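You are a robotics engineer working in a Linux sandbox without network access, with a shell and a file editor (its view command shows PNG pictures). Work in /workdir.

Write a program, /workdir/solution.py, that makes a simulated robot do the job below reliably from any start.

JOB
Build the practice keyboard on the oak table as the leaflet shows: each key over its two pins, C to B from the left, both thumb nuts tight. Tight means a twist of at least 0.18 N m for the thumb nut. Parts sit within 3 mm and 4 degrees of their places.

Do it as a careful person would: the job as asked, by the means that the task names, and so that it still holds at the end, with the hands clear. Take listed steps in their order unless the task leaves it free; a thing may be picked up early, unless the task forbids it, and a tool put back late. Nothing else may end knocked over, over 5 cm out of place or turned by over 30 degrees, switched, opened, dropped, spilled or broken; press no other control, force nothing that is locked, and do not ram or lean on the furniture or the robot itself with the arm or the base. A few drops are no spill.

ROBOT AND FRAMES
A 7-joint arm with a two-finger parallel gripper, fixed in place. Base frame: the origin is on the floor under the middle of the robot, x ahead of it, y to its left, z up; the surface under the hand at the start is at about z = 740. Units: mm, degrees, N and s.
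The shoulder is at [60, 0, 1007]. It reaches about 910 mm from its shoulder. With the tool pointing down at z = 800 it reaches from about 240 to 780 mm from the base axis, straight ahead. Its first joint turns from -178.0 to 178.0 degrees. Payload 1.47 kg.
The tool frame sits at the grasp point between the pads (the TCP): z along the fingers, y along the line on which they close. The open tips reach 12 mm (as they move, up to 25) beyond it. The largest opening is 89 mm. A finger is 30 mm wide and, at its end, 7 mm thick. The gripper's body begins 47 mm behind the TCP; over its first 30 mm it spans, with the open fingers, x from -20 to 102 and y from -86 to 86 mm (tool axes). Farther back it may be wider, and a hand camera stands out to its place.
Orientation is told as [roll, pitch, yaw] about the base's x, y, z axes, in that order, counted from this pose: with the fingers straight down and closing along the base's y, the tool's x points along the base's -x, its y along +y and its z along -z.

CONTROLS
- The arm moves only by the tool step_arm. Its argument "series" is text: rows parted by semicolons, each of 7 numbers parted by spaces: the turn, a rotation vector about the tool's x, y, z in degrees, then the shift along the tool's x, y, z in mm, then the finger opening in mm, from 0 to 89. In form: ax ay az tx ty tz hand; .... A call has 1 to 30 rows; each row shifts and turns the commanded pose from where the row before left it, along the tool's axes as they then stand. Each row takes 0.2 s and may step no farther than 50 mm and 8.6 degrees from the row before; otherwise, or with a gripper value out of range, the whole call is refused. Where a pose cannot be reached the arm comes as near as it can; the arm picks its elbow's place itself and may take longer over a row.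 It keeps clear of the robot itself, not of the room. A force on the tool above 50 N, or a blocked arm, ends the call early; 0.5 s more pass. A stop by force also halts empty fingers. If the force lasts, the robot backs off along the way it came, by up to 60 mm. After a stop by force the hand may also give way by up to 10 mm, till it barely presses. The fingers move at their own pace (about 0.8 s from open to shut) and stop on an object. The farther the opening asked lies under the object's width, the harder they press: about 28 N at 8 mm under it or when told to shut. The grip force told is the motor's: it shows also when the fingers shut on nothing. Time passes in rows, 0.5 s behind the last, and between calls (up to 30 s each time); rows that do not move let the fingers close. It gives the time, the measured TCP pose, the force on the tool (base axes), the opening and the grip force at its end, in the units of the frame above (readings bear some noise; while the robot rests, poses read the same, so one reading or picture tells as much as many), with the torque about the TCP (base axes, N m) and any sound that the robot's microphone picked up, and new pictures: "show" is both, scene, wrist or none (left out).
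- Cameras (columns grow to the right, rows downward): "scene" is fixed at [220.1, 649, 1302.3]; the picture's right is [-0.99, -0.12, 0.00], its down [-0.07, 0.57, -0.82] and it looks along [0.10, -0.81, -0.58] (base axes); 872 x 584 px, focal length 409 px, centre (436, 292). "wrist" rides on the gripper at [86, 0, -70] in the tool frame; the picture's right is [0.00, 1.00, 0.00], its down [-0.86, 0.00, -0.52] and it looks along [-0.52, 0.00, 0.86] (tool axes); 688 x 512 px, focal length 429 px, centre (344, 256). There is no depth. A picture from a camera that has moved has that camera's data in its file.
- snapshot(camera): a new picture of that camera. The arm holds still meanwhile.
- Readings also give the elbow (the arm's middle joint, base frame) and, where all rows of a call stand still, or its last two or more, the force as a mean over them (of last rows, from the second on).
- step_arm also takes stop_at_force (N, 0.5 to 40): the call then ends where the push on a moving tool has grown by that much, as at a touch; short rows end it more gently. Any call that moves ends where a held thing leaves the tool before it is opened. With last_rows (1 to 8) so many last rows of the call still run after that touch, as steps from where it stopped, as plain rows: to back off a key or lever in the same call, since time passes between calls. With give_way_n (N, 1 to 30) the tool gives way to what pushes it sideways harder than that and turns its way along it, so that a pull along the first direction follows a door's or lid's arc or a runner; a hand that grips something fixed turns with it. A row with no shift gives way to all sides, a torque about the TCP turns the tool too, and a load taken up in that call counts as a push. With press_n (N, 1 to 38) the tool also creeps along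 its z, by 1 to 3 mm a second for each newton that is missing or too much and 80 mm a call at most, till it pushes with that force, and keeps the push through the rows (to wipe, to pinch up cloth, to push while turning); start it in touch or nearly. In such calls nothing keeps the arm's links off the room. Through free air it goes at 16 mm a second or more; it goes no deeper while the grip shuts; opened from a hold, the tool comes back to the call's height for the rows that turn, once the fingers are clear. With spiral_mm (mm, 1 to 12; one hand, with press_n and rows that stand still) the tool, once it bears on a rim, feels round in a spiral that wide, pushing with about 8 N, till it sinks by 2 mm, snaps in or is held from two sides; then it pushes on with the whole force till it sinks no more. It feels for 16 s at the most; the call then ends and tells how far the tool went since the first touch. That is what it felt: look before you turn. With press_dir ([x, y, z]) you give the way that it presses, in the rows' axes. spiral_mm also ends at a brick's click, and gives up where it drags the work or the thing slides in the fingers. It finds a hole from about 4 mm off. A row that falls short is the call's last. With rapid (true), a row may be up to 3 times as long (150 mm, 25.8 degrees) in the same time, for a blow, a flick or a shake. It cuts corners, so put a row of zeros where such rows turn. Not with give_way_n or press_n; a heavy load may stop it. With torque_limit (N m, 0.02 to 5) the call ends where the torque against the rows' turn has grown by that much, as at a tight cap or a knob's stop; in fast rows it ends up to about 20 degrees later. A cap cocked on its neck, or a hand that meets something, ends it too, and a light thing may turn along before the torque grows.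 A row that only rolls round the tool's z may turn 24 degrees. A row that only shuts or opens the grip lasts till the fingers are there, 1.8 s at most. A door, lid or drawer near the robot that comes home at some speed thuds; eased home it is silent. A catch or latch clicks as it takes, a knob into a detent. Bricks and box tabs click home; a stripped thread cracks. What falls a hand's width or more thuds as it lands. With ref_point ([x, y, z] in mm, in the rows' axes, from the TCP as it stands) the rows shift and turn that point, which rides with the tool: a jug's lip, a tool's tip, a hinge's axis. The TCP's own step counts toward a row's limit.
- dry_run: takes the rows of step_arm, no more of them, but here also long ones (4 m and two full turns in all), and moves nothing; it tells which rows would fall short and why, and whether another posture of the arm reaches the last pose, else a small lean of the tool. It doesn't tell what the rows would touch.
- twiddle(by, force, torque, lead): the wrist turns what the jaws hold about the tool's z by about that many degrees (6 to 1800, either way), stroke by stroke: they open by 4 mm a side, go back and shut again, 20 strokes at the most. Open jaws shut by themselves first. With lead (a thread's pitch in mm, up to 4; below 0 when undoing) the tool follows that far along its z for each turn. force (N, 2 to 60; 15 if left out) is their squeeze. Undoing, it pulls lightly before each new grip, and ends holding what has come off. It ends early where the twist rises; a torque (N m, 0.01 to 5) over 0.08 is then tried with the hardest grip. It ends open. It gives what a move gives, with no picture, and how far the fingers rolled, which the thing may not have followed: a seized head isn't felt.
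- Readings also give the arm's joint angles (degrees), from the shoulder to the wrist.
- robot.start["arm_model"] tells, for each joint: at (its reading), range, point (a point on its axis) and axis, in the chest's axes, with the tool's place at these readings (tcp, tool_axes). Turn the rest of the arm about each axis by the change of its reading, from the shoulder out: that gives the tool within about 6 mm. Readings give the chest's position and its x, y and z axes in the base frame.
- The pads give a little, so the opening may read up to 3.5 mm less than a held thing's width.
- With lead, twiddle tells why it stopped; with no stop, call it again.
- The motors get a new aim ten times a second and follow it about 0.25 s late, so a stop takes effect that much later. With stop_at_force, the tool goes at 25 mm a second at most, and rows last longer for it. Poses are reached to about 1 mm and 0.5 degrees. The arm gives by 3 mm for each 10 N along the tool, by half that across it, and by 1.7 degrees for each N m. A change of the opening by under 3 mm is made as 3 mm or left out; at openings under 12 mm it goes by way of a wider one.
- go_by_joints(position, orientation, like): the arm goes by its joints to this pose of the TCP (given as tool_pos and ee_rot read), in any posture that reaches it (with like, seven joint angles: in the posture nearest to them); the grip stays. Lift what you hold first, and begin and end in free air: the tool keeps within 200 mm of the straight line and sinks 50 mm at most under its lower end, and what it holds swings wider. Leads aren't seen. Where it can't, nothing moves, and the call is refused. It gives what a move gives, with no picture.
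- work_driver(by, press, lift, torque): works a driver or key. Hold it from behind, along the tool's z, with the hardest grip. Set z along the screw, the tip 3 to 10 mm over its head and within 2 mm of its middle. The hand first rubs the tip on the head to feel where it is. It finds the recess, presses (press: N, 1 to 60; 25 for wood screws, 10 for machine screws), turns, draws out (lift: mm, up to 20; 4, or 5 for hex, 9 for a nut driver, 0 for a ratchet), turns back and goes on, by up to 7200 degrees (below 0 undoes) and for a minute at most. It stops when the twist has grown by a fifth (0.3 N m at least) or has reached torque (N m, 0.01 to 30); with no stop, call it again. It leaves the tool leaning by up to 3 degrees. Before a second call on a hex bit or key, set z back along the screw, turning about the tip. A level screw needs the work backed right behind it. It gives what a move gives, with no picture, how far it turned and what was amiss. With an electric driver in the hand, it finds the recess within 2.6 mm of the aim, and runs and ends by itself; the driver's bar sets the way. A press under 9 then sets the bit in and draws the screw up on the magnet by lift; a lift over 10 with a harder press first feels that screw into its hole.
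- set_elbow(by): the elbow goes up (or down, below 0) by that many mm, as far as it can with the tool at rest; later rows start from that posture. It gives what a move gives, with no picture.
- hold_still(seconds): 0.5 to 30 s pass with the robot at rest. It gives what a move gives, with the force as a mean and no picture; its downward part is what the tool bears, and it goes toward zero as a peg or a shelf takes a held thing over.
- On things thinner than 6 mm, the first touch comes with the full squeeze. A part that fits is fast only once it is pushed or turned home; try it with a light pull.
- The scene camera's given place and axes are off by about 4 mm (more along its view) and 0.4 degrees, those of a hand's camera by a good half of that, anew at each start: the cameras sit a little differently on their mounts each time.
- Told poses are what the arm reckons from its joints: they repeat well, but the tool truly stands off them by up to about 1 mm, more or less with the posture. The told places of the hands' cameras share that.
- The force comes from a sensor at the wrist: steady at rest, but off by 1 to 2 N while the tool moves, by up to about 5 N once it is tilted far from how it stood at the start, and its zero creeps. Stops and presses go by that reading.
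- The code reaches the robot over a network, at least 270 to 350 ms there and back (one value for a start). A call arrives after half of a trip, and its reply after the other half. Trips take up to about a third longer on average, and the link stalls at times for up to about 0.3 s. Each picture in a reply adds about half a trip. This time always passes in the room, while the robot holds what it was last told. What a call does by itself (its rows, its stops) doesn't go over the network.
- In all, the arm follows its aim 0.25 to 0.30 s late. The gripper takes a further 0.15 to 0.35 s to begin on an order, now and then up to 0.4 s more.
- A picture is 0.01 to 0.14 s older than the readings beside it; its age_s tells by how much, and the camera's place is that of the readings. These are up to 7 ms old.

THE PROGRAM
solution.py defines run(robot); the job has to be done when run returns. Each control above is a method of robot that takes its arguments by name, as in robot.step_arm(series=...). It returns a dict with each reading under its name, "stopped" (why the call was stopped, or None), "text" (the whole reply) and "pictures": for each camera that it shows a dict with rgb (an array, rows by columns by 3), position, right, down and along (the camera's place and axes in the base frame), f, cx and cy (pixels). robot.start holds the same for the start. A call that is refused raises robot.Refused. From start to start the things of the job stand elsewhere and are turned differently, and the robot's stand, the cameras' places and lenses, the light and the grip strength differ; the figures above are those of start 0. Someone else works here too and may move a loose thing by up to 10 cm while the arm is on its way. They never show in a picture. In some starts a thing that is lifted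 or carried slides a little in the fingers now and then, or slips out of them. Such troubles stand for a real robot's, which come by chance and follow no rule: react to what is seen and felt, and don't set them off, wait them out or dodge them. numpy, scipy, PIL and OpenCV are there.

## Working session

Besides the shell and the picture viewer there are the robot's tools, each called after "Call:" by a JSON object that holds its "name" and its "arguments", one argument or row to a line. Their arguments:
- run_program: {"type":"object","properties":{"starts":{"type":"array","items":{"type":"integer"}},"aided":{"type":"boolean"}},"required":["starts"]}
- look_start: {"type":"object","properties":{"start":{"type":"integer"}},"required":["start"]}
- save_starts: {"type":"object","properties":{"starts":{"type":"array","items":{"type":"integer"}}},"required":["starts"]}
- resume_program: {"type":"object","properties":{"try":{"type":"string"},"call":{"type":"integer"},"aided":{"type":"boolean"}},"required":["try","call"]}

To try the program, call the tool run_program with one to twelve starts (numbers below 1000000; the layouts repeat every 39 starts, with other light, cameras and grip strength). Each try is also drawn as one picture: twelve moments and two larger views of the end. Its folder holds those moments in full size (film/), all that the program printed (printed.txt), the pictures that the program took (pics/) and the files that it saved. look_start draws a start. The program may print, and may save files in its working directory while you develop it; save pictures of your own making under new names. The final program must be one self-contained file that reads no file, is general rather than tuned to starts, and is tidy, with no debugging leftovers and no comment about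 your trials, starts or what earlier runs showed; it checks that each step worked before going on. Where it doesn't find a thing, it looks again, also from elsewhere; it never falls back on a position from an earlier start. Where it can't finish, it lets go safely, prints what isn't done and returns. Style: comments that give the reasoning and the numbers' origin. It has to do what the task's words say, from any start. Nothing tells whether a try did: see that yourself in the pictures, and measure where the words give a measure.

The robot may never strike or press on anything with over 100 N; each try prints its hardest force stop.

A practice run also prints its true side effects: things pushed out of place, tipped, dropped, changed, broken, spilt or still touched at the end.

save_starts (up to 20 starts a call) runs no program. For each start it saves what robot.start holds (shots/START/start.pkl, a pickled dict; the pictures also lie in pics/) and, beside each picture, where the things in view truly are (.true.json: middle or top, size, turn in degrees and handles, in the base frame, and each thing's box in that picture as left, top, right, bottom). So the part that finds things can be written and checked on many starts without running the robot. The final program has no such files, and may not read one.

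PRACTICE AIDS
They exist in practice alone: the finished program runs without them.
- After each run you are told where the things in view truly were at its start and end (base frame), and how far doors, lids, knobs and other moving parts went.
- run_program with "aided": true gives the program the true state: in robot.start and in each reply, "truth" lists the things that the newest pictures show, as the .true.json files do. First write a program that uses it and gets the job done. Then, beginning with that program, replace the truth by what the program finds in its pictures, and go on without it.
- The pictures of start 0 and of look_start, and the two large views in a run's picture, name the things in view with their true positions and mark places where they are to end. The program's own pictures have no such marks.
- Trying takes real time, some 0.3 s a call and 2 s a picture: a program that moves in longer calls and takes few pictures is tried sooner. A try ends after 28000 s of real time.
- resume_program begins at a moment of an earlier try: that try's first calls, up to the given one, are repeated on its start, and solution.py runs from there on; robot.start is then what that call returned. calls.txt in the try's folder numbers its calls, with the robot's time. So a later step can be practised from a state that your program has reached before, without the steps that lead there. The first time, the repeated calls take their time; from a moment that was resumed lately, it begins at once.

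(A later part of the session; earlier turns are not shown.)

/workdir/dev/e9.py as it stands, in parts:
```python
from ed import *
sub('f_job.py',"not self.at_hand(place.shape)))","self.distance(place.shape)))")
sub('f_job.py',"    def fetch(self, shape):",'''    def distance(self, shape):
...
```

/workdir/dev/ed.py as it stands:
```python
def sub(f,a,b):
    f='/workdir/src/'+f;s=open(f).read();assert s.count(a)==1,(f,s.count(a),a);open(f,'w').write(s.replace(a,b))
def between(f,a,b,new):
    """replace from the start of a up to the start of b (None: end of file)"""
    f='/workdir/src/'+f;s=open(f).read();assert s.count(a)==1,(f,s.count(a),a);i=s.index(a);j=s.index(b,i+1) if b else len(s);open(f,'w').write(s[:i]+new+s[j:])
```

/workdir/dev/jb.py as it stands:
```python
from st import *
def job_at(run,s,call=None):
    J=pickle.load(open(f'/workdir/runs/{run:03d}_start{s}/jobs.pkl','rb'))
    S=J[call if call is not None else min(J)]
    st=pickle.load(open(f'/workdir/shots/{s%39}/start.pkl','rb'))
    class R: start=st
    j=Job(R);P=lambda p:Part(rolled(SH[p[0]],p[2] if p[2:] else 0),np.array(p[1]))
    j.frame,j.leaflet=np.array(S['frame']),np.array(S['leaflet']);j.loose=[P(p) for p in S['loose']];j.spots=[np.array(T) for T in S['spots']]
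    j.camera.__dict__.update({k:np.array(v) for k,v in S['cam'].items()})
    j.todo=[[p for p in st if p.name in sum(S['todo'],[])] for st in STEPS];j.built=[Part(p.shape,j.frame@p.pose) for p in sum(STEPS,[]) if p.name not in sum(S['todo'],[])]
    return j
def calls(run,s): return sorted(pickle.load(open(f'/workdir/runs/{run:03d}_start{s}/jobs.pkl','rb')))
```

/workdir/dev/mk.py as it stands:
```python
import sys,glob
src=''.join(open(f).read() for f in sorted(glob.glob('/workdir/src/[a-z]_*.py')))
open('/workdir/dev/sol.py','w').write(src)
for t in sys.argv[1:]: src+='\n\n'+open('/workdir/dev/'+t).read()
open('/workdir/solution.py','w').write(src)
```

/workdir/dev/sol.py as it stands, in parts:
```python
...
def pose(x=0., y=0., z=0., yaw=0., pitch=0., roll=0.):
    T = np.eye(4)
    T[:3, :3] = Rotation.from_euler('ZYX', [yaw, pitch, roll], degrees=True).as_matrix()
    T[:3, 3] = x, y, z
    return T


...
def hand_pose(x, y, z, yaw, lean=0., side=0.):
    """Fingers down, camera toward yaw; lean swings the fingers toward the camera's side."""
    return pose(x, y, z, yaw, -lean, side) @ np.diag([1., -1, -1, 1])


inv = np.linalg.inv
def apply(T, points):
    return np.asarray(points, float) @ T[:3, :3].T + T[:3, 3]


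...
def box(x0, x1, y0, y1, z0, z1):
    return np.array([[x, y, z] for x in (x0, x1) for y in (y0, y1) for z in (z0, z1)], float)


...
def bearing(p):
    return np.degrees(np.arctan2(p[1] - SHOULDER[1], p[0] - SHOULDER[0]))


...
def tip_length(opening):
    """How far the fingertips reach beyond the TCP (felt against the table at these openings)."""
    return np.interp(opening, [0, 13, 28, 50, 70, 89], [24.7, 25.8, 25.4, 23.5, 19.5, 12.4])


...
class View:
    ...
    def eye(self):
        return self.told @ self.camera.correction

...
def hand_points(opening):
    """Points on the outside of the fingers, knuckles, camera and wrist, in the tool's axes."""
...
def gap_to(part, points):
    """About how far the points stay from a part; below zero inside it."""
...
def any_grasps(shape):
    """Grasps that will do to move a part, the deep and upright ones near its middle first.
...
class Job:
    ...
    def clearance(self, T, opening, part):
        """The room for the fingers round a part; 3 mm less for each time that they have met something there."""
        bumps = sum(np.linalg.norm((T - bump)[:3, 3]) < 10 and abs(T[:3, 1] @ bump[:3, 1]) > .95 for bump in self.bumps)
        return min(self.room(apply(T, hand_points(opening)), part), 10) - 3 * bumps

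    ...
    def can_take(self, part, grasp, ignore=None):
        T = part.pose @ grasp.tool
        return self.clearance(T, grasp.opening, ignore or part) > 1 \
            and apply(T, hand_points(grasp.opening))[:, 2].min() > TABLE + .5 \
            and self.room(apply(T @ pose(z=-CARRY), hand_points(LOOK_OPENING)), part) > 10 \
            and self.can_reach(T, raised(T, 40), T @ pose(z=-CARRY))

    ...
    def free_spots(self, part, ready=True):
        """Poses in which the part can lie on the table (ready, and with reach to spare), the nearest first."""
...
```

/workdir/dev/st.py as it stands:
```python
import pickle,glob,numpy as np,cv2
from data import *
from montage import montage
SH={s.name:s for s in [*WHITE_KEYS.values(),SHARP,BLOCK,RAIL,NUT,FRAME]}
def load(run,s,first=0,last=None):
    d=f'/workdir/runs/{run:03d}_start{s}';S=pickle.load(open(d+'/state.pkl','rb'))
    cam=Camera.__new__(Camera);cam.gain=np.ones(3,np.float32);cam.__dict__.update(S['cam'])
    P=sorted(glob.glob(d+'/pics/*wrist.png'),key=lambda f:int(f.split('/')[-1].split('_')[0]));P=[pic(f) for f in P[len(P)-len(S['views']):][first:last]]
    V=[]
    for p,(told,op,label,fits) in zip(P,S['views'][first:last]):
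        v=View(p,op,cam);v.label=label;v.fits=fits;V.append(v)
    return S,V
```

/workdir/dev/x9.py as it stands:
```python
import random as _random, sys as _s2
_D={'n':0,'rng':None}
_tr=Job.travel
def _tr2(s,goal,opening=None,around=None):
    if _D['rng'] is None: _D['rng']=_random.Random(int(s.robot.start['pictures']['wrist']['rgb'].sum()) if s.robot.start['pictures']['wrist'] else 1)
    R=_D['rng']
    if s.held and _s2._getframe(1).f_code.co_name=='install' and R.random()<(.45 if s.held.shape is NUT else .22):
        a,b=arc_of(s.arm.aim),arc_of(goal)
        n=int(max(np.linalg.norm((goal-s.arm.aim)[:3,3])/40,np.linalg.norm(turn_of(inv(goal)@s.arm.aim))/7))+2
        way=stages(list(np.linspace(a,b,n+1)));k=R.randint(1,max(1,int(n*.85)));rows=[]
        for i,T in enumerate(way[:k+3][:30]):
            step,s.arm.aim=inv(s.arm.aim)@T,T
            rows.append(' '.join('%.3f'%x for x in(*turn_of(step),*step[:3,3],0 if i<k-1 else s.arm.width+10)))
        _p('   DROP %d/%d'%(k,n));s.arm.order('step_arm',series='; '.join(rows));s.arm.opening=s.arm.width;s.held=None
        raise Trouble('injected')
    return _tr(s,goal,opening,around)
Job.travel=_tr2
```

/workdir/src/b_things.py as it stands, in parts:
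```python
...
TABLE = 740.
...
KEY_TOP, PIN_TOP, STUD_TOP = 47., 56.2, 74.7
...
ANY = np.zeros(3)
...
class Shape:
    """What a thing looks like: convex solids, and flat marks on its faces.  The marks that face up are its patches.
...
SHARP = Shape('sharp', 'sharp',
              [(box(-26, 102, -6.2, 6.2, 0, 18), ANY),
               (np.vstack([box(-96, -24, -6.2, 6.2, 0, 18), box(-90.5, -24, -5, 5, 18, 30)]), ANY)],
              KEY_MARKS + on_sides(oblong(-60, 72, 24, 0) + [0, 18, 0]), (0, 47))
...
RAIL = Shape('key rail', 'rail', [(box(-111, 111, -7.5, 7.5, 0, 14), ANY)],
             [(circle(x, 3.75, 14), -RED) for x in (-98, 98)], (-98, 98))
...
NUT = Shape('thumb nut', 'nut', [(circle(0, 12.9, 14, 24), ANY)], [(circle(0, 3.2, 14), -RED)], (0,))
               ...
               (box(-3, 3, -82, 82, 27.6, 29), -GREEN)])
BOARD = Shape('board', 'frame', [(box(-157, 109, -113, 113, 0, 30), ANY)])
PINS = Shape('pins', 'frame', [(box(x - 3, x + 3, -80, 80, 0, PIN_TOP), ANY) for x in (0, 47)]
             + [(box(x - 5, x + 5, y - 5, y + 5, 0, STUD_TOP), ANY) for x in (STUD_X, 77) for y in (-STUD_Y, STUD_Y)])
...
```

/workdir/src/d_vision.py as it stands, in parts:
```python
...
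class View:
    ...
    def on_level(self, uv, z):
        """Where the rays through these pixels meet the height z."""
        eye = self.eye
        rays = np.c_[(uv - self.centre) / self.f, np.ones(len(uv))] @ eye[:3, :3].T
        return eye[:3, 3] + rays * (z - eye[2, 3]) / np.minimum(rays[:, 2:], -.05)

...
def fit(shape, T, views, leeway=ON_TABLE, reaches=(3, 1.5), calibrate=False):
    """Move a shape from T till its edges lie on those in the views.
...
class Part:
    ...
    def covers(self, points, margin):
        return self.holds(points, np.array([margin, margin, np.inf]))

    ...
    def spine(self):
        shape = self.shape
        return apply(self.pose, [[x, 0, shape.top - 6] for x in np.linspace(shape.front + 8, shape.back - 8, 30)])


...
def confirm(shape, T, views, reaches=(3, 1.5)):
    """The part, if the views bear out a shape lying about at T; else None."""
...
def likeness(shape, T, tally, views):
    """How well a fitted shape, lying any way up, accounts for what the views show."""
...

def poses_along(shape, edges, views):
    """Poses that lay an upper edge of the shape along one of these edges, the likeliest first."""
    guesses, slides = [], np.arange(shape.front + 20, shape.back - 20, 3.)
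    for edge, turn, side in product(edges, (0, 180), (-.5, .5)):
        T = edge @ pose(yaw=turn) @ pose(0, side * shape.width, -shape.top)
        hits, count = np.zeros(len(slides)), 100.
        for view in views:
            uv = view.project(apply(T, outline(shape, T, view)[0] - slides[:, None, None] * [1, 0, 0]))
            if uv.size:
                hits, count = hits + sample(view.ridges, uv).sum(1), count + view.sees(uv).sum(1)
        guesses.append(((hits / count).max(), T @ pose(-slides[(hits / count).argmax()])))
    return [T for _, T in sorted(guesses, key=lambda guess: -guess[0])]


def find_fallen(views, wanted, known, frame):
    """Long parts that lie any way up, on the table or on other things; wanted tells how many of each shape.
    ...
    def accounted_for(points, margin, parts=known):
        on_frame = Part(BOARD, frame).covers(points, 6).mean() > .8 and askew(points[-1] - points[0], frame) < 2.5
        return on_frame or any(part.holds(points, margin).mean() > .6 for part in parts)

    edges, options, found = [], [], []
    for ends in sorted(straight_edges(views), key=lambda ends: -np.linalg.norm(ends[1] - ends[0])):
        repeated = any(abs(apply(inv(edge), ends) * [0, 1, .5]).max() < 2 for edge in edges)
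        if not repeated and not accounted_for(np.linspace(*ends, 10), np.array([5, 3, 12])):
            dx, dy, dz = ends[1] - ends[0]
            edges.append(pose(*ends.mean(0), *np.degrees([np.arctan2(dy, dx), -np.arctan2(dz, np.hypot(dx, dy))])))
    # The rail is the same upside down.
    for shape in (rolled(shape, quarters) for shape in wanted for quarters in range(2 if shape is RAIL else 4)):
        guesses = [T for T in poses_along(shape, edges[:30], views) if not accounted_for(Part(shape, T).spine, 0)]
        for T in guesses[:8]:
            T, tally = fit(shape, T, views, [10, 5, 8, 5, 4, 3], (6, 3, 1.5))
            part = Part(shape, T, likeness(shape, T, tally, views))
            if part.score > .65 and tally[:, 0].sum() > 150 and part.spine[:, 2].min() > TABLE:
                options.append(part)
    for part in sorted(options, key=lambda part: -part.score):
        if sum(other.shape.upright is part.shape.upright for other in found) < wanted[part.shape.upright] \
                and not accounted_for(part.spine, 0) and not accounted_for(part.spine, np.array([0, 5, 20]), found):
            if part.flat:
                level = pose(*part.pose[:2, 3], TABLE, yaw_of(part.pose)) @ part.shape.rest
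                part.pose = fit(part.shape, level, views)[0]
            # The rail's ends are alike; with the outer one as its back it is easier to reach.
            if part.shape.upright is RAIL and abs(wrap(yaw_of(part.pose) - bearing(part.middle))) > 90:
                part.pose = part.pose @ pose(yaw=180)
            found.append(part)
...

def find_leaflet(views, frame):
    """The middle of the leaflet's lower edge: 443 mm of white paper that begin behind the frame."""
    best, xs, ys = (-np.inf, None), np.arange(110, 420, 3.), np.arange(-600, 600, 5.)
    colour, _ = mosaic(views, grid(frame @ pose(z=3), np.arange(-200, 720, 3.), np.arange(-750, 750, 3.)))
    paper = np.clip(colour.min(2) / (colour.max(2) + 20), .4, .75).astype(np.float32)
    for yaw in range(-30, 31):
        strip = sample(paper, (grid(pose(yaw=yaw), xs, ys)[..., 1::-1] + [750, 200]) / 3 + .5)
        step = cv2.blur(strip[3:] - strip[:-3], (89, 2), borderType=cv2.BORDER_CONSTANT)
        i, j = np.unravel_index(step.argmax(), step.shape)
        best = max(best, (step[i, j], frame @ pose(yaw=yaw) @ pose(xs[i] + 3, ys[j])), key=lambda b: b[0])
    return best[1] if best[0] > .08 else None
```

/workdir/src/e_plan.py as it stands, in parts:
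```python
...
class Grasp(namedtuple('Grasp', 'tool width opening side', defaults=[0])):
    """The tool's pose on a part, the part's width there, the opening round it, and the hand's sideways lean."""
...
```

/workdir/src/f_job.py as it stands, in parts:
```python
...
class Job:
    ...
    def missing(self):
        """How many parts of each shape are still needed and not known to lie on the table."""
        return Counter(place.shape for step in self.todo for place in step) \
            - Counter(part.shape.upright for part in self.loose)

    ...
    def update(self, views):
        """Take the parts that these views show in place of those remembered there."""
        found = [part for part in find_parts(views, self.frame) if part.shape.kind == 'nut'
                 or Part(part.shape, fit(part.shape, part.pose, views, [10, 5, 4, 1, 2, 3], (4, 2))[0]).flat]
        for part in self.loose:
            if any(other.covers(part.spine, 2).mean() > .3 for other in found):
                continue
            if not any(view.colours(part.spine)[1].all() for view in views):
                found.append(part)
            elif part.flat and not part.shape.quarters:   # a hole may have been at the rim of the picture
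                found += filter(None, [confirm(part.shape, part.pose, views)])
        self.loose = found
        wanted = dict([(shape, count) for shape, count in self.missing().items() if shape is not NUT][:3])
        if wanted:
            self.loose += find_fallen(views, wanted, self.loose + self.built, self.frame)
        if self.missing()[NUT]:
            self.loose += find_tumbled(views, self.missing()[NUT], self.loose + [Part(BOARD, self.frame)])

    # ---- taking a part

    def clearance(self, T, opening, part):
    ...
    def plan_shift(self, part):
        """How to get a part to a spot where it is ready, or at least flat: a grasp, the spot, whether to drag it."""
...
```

View /workdir/view/a31.png

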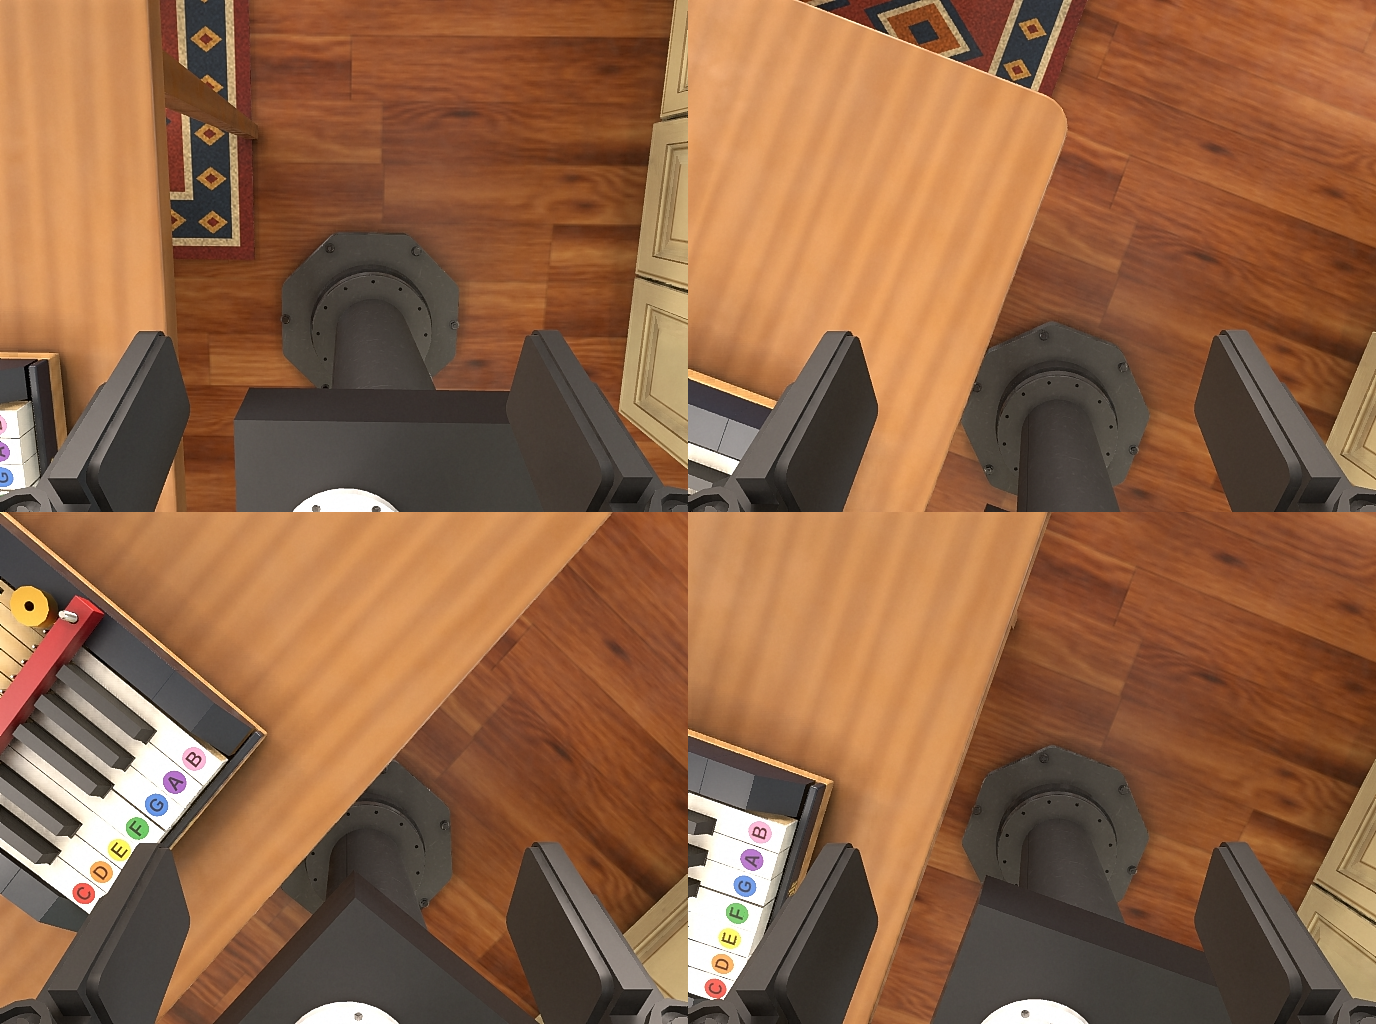

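```bash
cd /workdir/dev; export PYTHONPATH=.:$PYTHONPATH; cp -r ../src /tmp/src_before_042; cat > /tmp/e.py <<'E'
from ed import *
sub('b_things.py',"""BOARD = Shape('board', 'frame', [(box(-157, 109, -113, 113, 0, 30), ANY)])
""","""BOARD = Shape('board', 'frame', [(box(-157, 109, -113, 113, 0, 17.5), ANY), (box(-157, 109, -84, 84, 0, 30), ANY),
                                 (box(-157, -146, -113, 113, 0, 35), ANY)])
""")
sub('d_vision.py','''def poses_along(shape, edges, views):
    """Poses that lay an upper edge of the shape along one of these edges, the likeliest first."""
    guesses, slides = [], np.arange(shape.front + 20, shape.back - 20, 3.)
    for edge, turn, side in product(edges, (0, 180), (-.5, .5)):
        T = edge @ pose(yaw=turn) @ pose(0, side * shape.width, -shape.top)
''','''def poses_along(shape, lean, edges, views):
    """Poses that lay an upper edge of the shape, leaning so far sideways, along one of these; the likeliest first."""
    guesses, slides = [], np.arange(shape.front + 20, shape.back - 20, 3.)
    for edge, turn, side in product(edges, (0, 180), (-.5, .5)):
        T = edge @ pose(yaw=turn, roll=lean) @ pose(0, side * shape.width, -shape.top)
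''')
between('d_vision.py','''    # The rail is the same upside down.''','''    for part in sorted(options, key=lambda part: -part.score):
        if sum(''','''    for upright, lean in product(wanted, (0, -30, 30)):
        # Only what does not clearly lie on a face is tried as leaning on something.
        if lean and max((part.score for part in options if part.shape.upright is upright), default=0) > .9:
            continue
        # The rail is the same upside down.
        for shape in (rolled(upright, quarters) for quarters in range(2 if upright is RAIL else 4)):
            guesses = poses_along(shape, lean, edges[:30], views)
            for T in [T for T in guesses if not accounted_for(Part(shape, T).spine, 0)][:4 if lean else 8]:
                T, tally = fit(shape, T, views, [10, 5, 8, 5, 4, 3], (6, 3, 1.5))
                part = Part(shape, T, likeness(shape, T, tally, views) - abs(lean) / 300)
                if part.score > .65 and tally[:, 0].sum() > 150 and part.spine[:, 2].min() > TABLE:
                    options.append(part)
''')
sub('d_vision.py','''def find_leaflet(views, frame):''','''def find_nut_on_keys(views, frame):
    """A list with the nut, if any, that lies on the white keys and blocks, or higher on the sharps and rail."""
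    found = []
    for view, z in product(views, (KEY_TOP + 1, KEY_TOP + 14)):
        spots = view.on_level(view.holes, TABLE + z + NUT.height)
        for spot in spots[Part(BOARD, frame).covers(spots, 0) & ~Part(PINS, frame).covers(spots, 4)]:
            found += filter(None, [confirm(NUT, pose(*spot[:2], TABLE + z, bearing(spot)), views, (4, 2, 1.5))])
    return sorted(found, key=lambda part: -part.score)[:1]


def find_leaflet(views, frame):''')
sub('f_job.py','''self.loose + [Part(BOARD, self.frame)])
''','''self.loose + [Part(BOARD, self.frame)])
        if self.missing()[NUT]:
            self.loose += find_nut_on_keys(views, self.frame)
''')
E
python /tmp/e.py; python mk.py trace.py; cat > /tmp/a.py <<'E'
from jb import *
import time
def rel(T,F):
    T=inv(F)@T;return '(%.1f %.1f %.1f | %.1f %.1f %.1f)'%(*T[:3,3],*Rotation.from_matrix(T[:3,:3]).as_euler('ZYX',degrees=True))
for a,b in((112,116),(125,129),(168,172),(172,181),(159,168)):
  S,V=load(41,34,a,b);j=job_at(41,34,587);F=j.frame
  j.loose=[p for p in j.loose if p.shape.upright is not SHARP];t=time.time()
  P=find_fallen(V,{SHARP:1},j.loose+j.built,F)
  print(a,'%.0fs'%(time.time()-t),[(p.shape.quarters,rel(p.pose,F),round(p.score,2),p.flat) for p in P])
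  for p in P:
    j.loose.append(p);pl=j.plan_shift(p);print('   plan',pl and (rel(p.pose@pl[0].tool@np.diag([1,-1,-1,1]),F),pl[0][1:],pl[2]))
for a,b in((148,152),(152,161),(163,167),(167,176),(176,180)):
  S,V=load(41,31,a,b);j=job_at(41,31,891);F=j.frame;t=time.time()
  P=find_nut_on_keys(V,F)
  print(a,'%.0fs'%(time.time()-t),[(p.shape.quarters,rel(p.pose,F),round(p.score,2),p.flat) for p in P])
  for p in P:
    j.loose.append(p);pl=j.plan_shift(p);print('   plan',pl and (rel(p.pose@pl[0].tool@np.diag([1,-1,-1,1]),F),pl[0][1:],pl[2]))
E
python /tmp/a.py
```

```text
112 7s [(1, '(-199.9 -205.3 0.7 | -80.5 0.0 0.0)', np.float64(0.98), np.True_)]
   plan ('(-199.5 -207.9 27.7 | -80.5 0.0 0.0)', (np.float64(18.0), np.float64(26.0), 0), True)
125 6s [(0, '(-19.1 -129.3 3.2 | 0.6 -0.7 -34.5)', np.float64(0.97), np.False_)]
   plan None
168 4s [(0, '(-18.9 -129.0 2.6 | 0.6 -0.4 -34.3)', np.float64(1.02), np.False_)]
   plan None
172 31s []
159 23s [(0, '(-19.5 -129.4 3.4 | 0.7 -0.1 -34.9)', np.float64(1.08), np.False_)]
   plan None
148 4s [(0, '(12.7 -84.2 47.6 | -21.2 -0.0 0.0)', np.float64(0.85), np.False_)]
   plan None
152 8s []
163 5s [(0, '(12.7 -85.7 47.6 | -21.3 -0.0 0.0)', np.float64(0.9), np.False_)]
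   plan None
167 8s [(0, '(12.8 -84.3 47.6 | -21.3 -0.0 0.0)', np.float64(0.79), np.False_)]
   plan None
176 1s [(0, '(13.8 -83.7 47.6 | -21.1 -0.0 0.0)', np.float64(1.0), np.False_)]
   plan None
```

```bash
cd /workdir/dev; export PYTHONPATH=.:$PYTHONPATH; cat > /tmp/a.py <<'E'
from jb import *
import time
def rel(T,F):
    T=inv(F)@T;return '(%.1f %.1f %.1f | %.1f %.1f %.1f)'%(*T[:3,3],*Rotation.from_matrix(T[:3,:3]).as_euler('ZYX',degrees=True))
j=job_at(41,34,587);F=j.frame
j.loose=[p for p in j.loose if p.shape.upright is not SHARP]
p=Part(SHARP,F@pose(-19,-129.2,3,.6,-.5,-34.5));j.loose.append(p)
R=[]
for g in any_grasps(SHARP):
    T=p.pose@g.tool;h=apply(T,hand_points(g.opening))
    R.append((j.clearance(T,g.opening,p),h[:,2].min()-TABLE,g.side,rel(T@np.diag([1,-1,-1,1]),F),j.can_take(p,g),[round(gap_to(Part(s,F),h),1) for s in(BOARD,PINS)]))
for r in sorted(R,key=lambda r:-r[0])[:15]:print(r)
print(len(j.free_spots(p)),len(j.free_spots(p,False)))
E
python /tmp/a.py
```

```text
(np.float64(-2.9326031281340192), np.float64(13.866436494395884), 30, '(-110.3 -114.0 44.5 | 1.8 -15.5 -4.7)', np.False_, [np.float64(-2.9), np.float64(41.0)])
(np.float64(-5.723962503679786), np.float64(11.075051520125612), 0, '(-54.6 -102.0 42.7 | 0.6 -0.5 -34.5)', np.False_, [np.float64(-5.7), np.float64(11.6)])
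(np.float64(-5.723962503679786), np.float64(11.075051520125612), 0, '(-54.6 -102.0 42.7 | -179.4 0.5 34.5)', np.False_, [np.float64(-5.7), np.float64(20.3)])
(np.float64(-5.742046258382402), np.float64(11.056992862236939), 25, '(-116.8 -112.3 44.0 | 6.1 -30.0 -11.0)', np.False_, [np.float64(-5.7), np.float64(57.7)])
(np.float64(-5.74927183714567), np.float64(11.049767731042152), 25, '(-109.9 -112.4 43.0 | 3.1 -15.3 -9.9)', np.False_, [np.float64(-5.7), np.float64(36.6)])
(np.float64(-5.8694047619859475), np.float64(10.929618270836386), 0, '(-71.3 -102.2 42.6 | 0.6 -0.5 -34.5)', np.False_, [np.float64(-5.9), np.float64(11.5)])
(np.float64(-5.8694047619859475), np.float64(10.929618270836386), 0, '(-71.3 -102.2 42.6 | -179.4 0.5 34.5)', np.False_, [np.float64(-5.9), np.float64(32.4)])
(np.float64(-6.244241185700986), np.float64(1.8770086547175424), 5, '(-71.1 -109.6 33.6 | 0.6 -0.5 -29.5)', np.False_, [np.float64(-6.2), np.float64(8.9)])
(np.float64(-6.244241185700986), np.float64(1.8770086547175424), 5, '(-71.1 -109.6 33.6 | -179.4 0.5 29.5)', np.False_, [np.float64(-6.2), np.float64(36.7)])
(np.float64(-6.272608647728589), np.float64(2.2853900371516147), 0, '(71.5 -107.5 34.0 | 0.6 -0.5 -34.5)', np.False_, [np.float64(-6.3), np.float64(-1.0)])
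(np.float64(-6.272608647728589), np.float64(2.2853900371516147), 0, '(71.5 -107.5 34.0 | -179.4 0.5 34.5)', np.False_, [np.float64(-6.3), np.float64(-1.0)])
(np.float64(-6.364231618187773), np.float64(1.7315754054283161), 5, '(-87.8 -109.8 33.5 | 0.6 -0.5 -29.5)', np.False_, [np.float64(-6.4), np.float64(12.5)])
(np.float64(-6.364231618187773), np.float64(1.7315754054283161), 5, '(-87.8 -109.8 33.5 | -179.4 0.5 29.5)', np.False_, [np.float64(-6.4), np.float64(45.2)])
(np.float64(-6.418764275414219), np.float64(2.022441904006655), 5, '(-54.5 -109.4 33.8 | 0.6 -0.5 -29.5)', np.False_, [np.float64(-6.4), np.float64(6.7)])
(np.float64(-6.418764275414219), np.float64(2.022441904006655), 5, '(-54.5 -109.4 33.8 | -179.4 0.5 29.5)', np.False_, [np.float64(-6.4), np.float64(20.2)])
34 34
```

```bash
cd /workdir/dev; export PYTHONPATH=.:$PYTHONPATH; cat > /tmp/e.py <<'E'
from ed import *
between('e_plan.py','''@cache
def any_grasps''','''def tipping_grasps''','''@cache
def any_grasps(shape):
    """Grasps that will do to move a part, the deep and upright ones near its middle first.

    Leaning the hand adds up to 150 mm of reach.  Beyond 30 degrees sideways the upper finger would miss a key.
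    The shallow grasps are for a part that lies against something lower than itself.
    """
    leans = [(lean, side, 20) for lean in (0, 15, 30, 45) for side in range(-30, 31, 5)] \\
        + [(0, 0, 7), (15, 0, 9), (0, -30, 16), (0, 30, 16)]
    options = []
    for corners, _ in shape.solids:
        (front, right, bottom), (back, left, top) = corners.min(0), corners.max(0)
        bottom = 0 if shape is NUT else bottom
        edges = [np.linspace([front, y, top], [back, y, top], int(back - front)) for y in (right, left)]
        for x, turn, (lean, side, depth) in product(
                np.linspace(front + 11, back - 11, int(back - front) // 20 + 1), (0, 180), leans):
            # Leaning sideways, the fingers straddle the part's upper 9 mm.
            opening = (left - right) * np.cos(np.radians(side)) + 9 * np.sin(np.radians(abs(side))) + 8
            tool = pose(x, (left + right) / 2, top - 4.5, roll=side) @ hand_pose(0, 0, 0, turn, lean)
            fingers = hand_points(opening)
            tool = tool @ pose(z=(apply(tool, fingers)[:, 2].min() - max(bottom + 1.5, top - depth)) / -tool[2, 2])
            # Both pads have to cover 10 mm of a top edge.
            covered = min(((abs(p[:, 0]) < 15) & (p[:, 2] < tip_length(opening) - 2.5)).sum()
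                          for p in (apply(inv(tool), edge) for edge in edges))
            if covered >= 10 and gap_to(Part(shape, np.eye(4)), apply(tool, fingers)) > 1:
                rank = 3 * abs(side) + lean + abs(x) / 3 + 20 - depth
                options += [(rank, Grasp(pose(yaw=about) @ tool, left - right, opening, side))
                            for about in (range(0, 180, 15) if shape is NUT and not side else (0,))]
    return [grasp for _, grasp in sorted(options, key=lambda option: option[0])]


''')
E
python /tmp/e.py; python mk.py trace.py; python /tmp/a.py; cat > /tmp/b.py <<'E'
from jb import *
import time
def rel(T,F):
    T=inv(F)@T;return '(%.1f %.1f %.1f | %.1f %.1f %.1f)'%(*T[:3,3],*Rotation.from_matrix(T[:3,:3]).as_euler('ZYX',degrees=True))
j=job_at(41,31,891);F=j.frame
j.loose=[p for p in j.loose if p.shape.upright is not NUT]
p=Part(NUT,F@pose(13,-84,47.6,-21));j.loose.append(p)
R=[]
for g in any_grasps(NUT):
    T=p.pose@g.tool;h=apply(T,hand_points(g.opening))
    R.append((j.clearance(T,g.opening,p),h[:,2].min()-TABLE,g.side,rel(T@np.diag([1,-1,-1,1]),F),j.can_take(p,g),[round(gap_to(Part(s,F),h),1) for s in(BOARD,PINS)]))
for r in sorted(R,key=lambda r:-r[0])[:8]:print(r)
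print(len(j.free_spots(p)),len(j.free_spots(p,False)),len(R),j.plan_shift(p))
E
python /tmp/b.py
```

```text
(np.float64(2.096015965484753), np.float64(18.89502928396314), 30, '(-54.6 -113.3 46.6 | 0.6 -0.5 -4.5)', True, [np.float64(2.1), np.float64(17.4)])
(np.float64(2.096015965484753), np.float64(18.89502928396314), 30, '(-54.6 -113.3 46.6 | -179.4 0.5 4.5)', False, [np.float64(2.1), np.float64(20.4)])
(np.float64(1.950573707178478), np.float64(18.749596034673914), 30, '(-71.2 -113.5 46.5 | 0.6 -0.5 -4.5)', True, [np.float64(2.0), np.float64(17.2)])
(np.float64(1.950573707178478), np.float64(18.749596034673914), 30, '(-71.2 -113.5 46.5 | -179.4 0.5 4.5)', False, [np.float64(2.0), np.float64(35.1)])
(np.float64(1.8051314488722028), np.float64(18.604162785384688), 30, '(-87.9 -113.7 46.3 | 0.6 -0.5 -4.5)', True, [np.float64(1.8), np.float64(17.1)])
(np.float64(1.8051314488722028), np.float64(18.604162785384688), 30, '(-87.9 -113.7 46.3 | -179.4 0.5 4.5)', False, [np.float64(1.8), np.float64(49.6)])
(np.float64(1.6596891905659277), np.float64(18.45872953609546), 30, '(-104.5 -113.8 46.2 | 0.6 -0.5 -4.5)', True, [np.float64(1.7), np.float64(17.3)])
(np.float64(1.6596891905659277), np.float64(18.45872953609546), 30, '(-104.5 -113.8 46.2 | -179.4 0.5 4.5)', True, [np.float64(1.7), np.float64(59.9)])
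(np.float64(-2.9326031281340192), np.float64(13.866436494395884), 30, '(-110.3 -114.0 44.5 | 1.8 -15.5 -4.7)', np.False_, [np.float64(-2.9), np.float64(41.0)])
(np.float64(-5.723962503679786), np.float64(11.075051520125612), 0, '(-54.6 -102.0 42.7 | 0.6 -0.5 -34.5)', np.False_, [np.float64(-5.7), np.float64(11.6)])
(np.float64(-5.723962503679786), np.float64(11.075051520125612), 0, '(-54.6 -102.0 42.7 | -179.4 0.5 34.5)', np.False_, [np.float64(-5.7), np.float64(20.3)])
(np.float64(-5.742046258382402), np.float64(11.056992862236939), 25, '(-116.8 -112.3 44.0 | 6.1 -30.0 -11.0)', np.False_, [np.float64(-5.7), np.float64(57.7)])
(np.float64(-5.74927183714567), np.float64(11.049767731042152), 25, '(-109.9 -112.4 43.0 | 3.1 -15.3 -9.9)', np.False_, [np.float64(-5.7), np.float64(36.6)])
(np.float64(-5.8694047619859475), np.float64(10.929618270836386), 0, '(-71.3 -102.2 42.6 | 0.6 -0.5 -34.5)', np.False_, [np.float64(-5.9), np.float64(11.5)])
(np.float64(-5.8694047619859475), np.float64(10.929618270836386), 0, '(-71.3 -102.2 42.6 | -179.4 0.5 34.5)', np.False_, [np.float64(-5.9), np.float64(32.4)])
34 34
(np.float64(3.6000000000000227), np.float64(52.97886105700513), 0, '(21.1 -84.9 80.5 | 174.0 -15.0 0.0)', True, [np.float64(22.6), np.float64(4.2)])
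(np.float64(2.2234285148066846), np.float64(52.978874558662824), 0, '(21.1 -82.7 80.5 | -171.0 -15.0 0.0)', True, [np.float64(22.6), np.float64(2.2)])
(np.float64(0.584917813144159), np.float64(49.47886036605928), -5, '(24.4 -86.2 80.1 | 156.1 -29.9 5.8)', np.False_, [np.float64(19.1), np.float64(0.6)])
(np.float64(0.5380530336487368), np.float64(52.978869952360924), 0, '(17.4 -84.5 80.5 | 174.0 -15.0 0.0)', np.False_, [np.float64(22.6), np.float64(2.5)])
(np.float64(0.10000000000002274), np.float64(49.47892592035873), 0, '(9.6 -83.6 77.0 | -6.0 -15.0 0.0)', np.False_, [np.float64(19.1), np.float64(0.3)])
(np.float64(0.10000000000002274), np.float64(49.47886325234765), 0, '(20.2 -84.8 77.0 | 174.0 -15.0 0.0)', np.False_, [np.float64(19.1), np.float64(0.7)])
(np.float64(0.10000000000002274), np.float64(49.47887374850052), 0, '(23.2 -85.1 78.2 | 174.0 -30.0 0.0)', np.False_, [np.float64(19.1), np.float64(4.2)])
(np.float64(0.10000000000002274), np.float64(49.47888775990589), 0, '(23.1 -82.4 78.2 | -171.0 -30.0 0.0)', np.False_, [np.float64(19.1), np.float64(4.1)])
38 38 304 (Grasp(tool=array([[-9.33012702e-01, -2.58819045e-01, -2.50000000e-01,
         7.90015557e+00],
       [-2.50000000e-01,  9.65925826e-01, -6.69872981e-02,
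         2.11684030e+00],
       [ 2.58819045e-01,  3.08148791e-33, -9.65925826e-01,
         3.29329606e+01],
       [ 0.00000000e+00,  0.00000000e+00,  0.00000000e+00,
         1.00000000e+00]]), width=np.float64(25.8), opening=np.float64(33.8), side=0), array([[-6.67627600e-01, -7.44495391e-01,  0.00000000e+00,
         5.24125505e+02],
       [ 7.44495391e-01, -6.67627600e-01,  0.00000000e+00,
        -2.96009338e+02],
       [ 0.00000000e+00,  0.00000000e+00,  1.00000000e+00,
         7.40000000e+02],
       [ 0.00000000e+00,  0.00000000e+00,  0.00000000e+00,
         1.00000000e+00]]), False)
```

```bash
cd /workdir/dev; python mk.py x9.py trace.py
```

```text
(no output)
```

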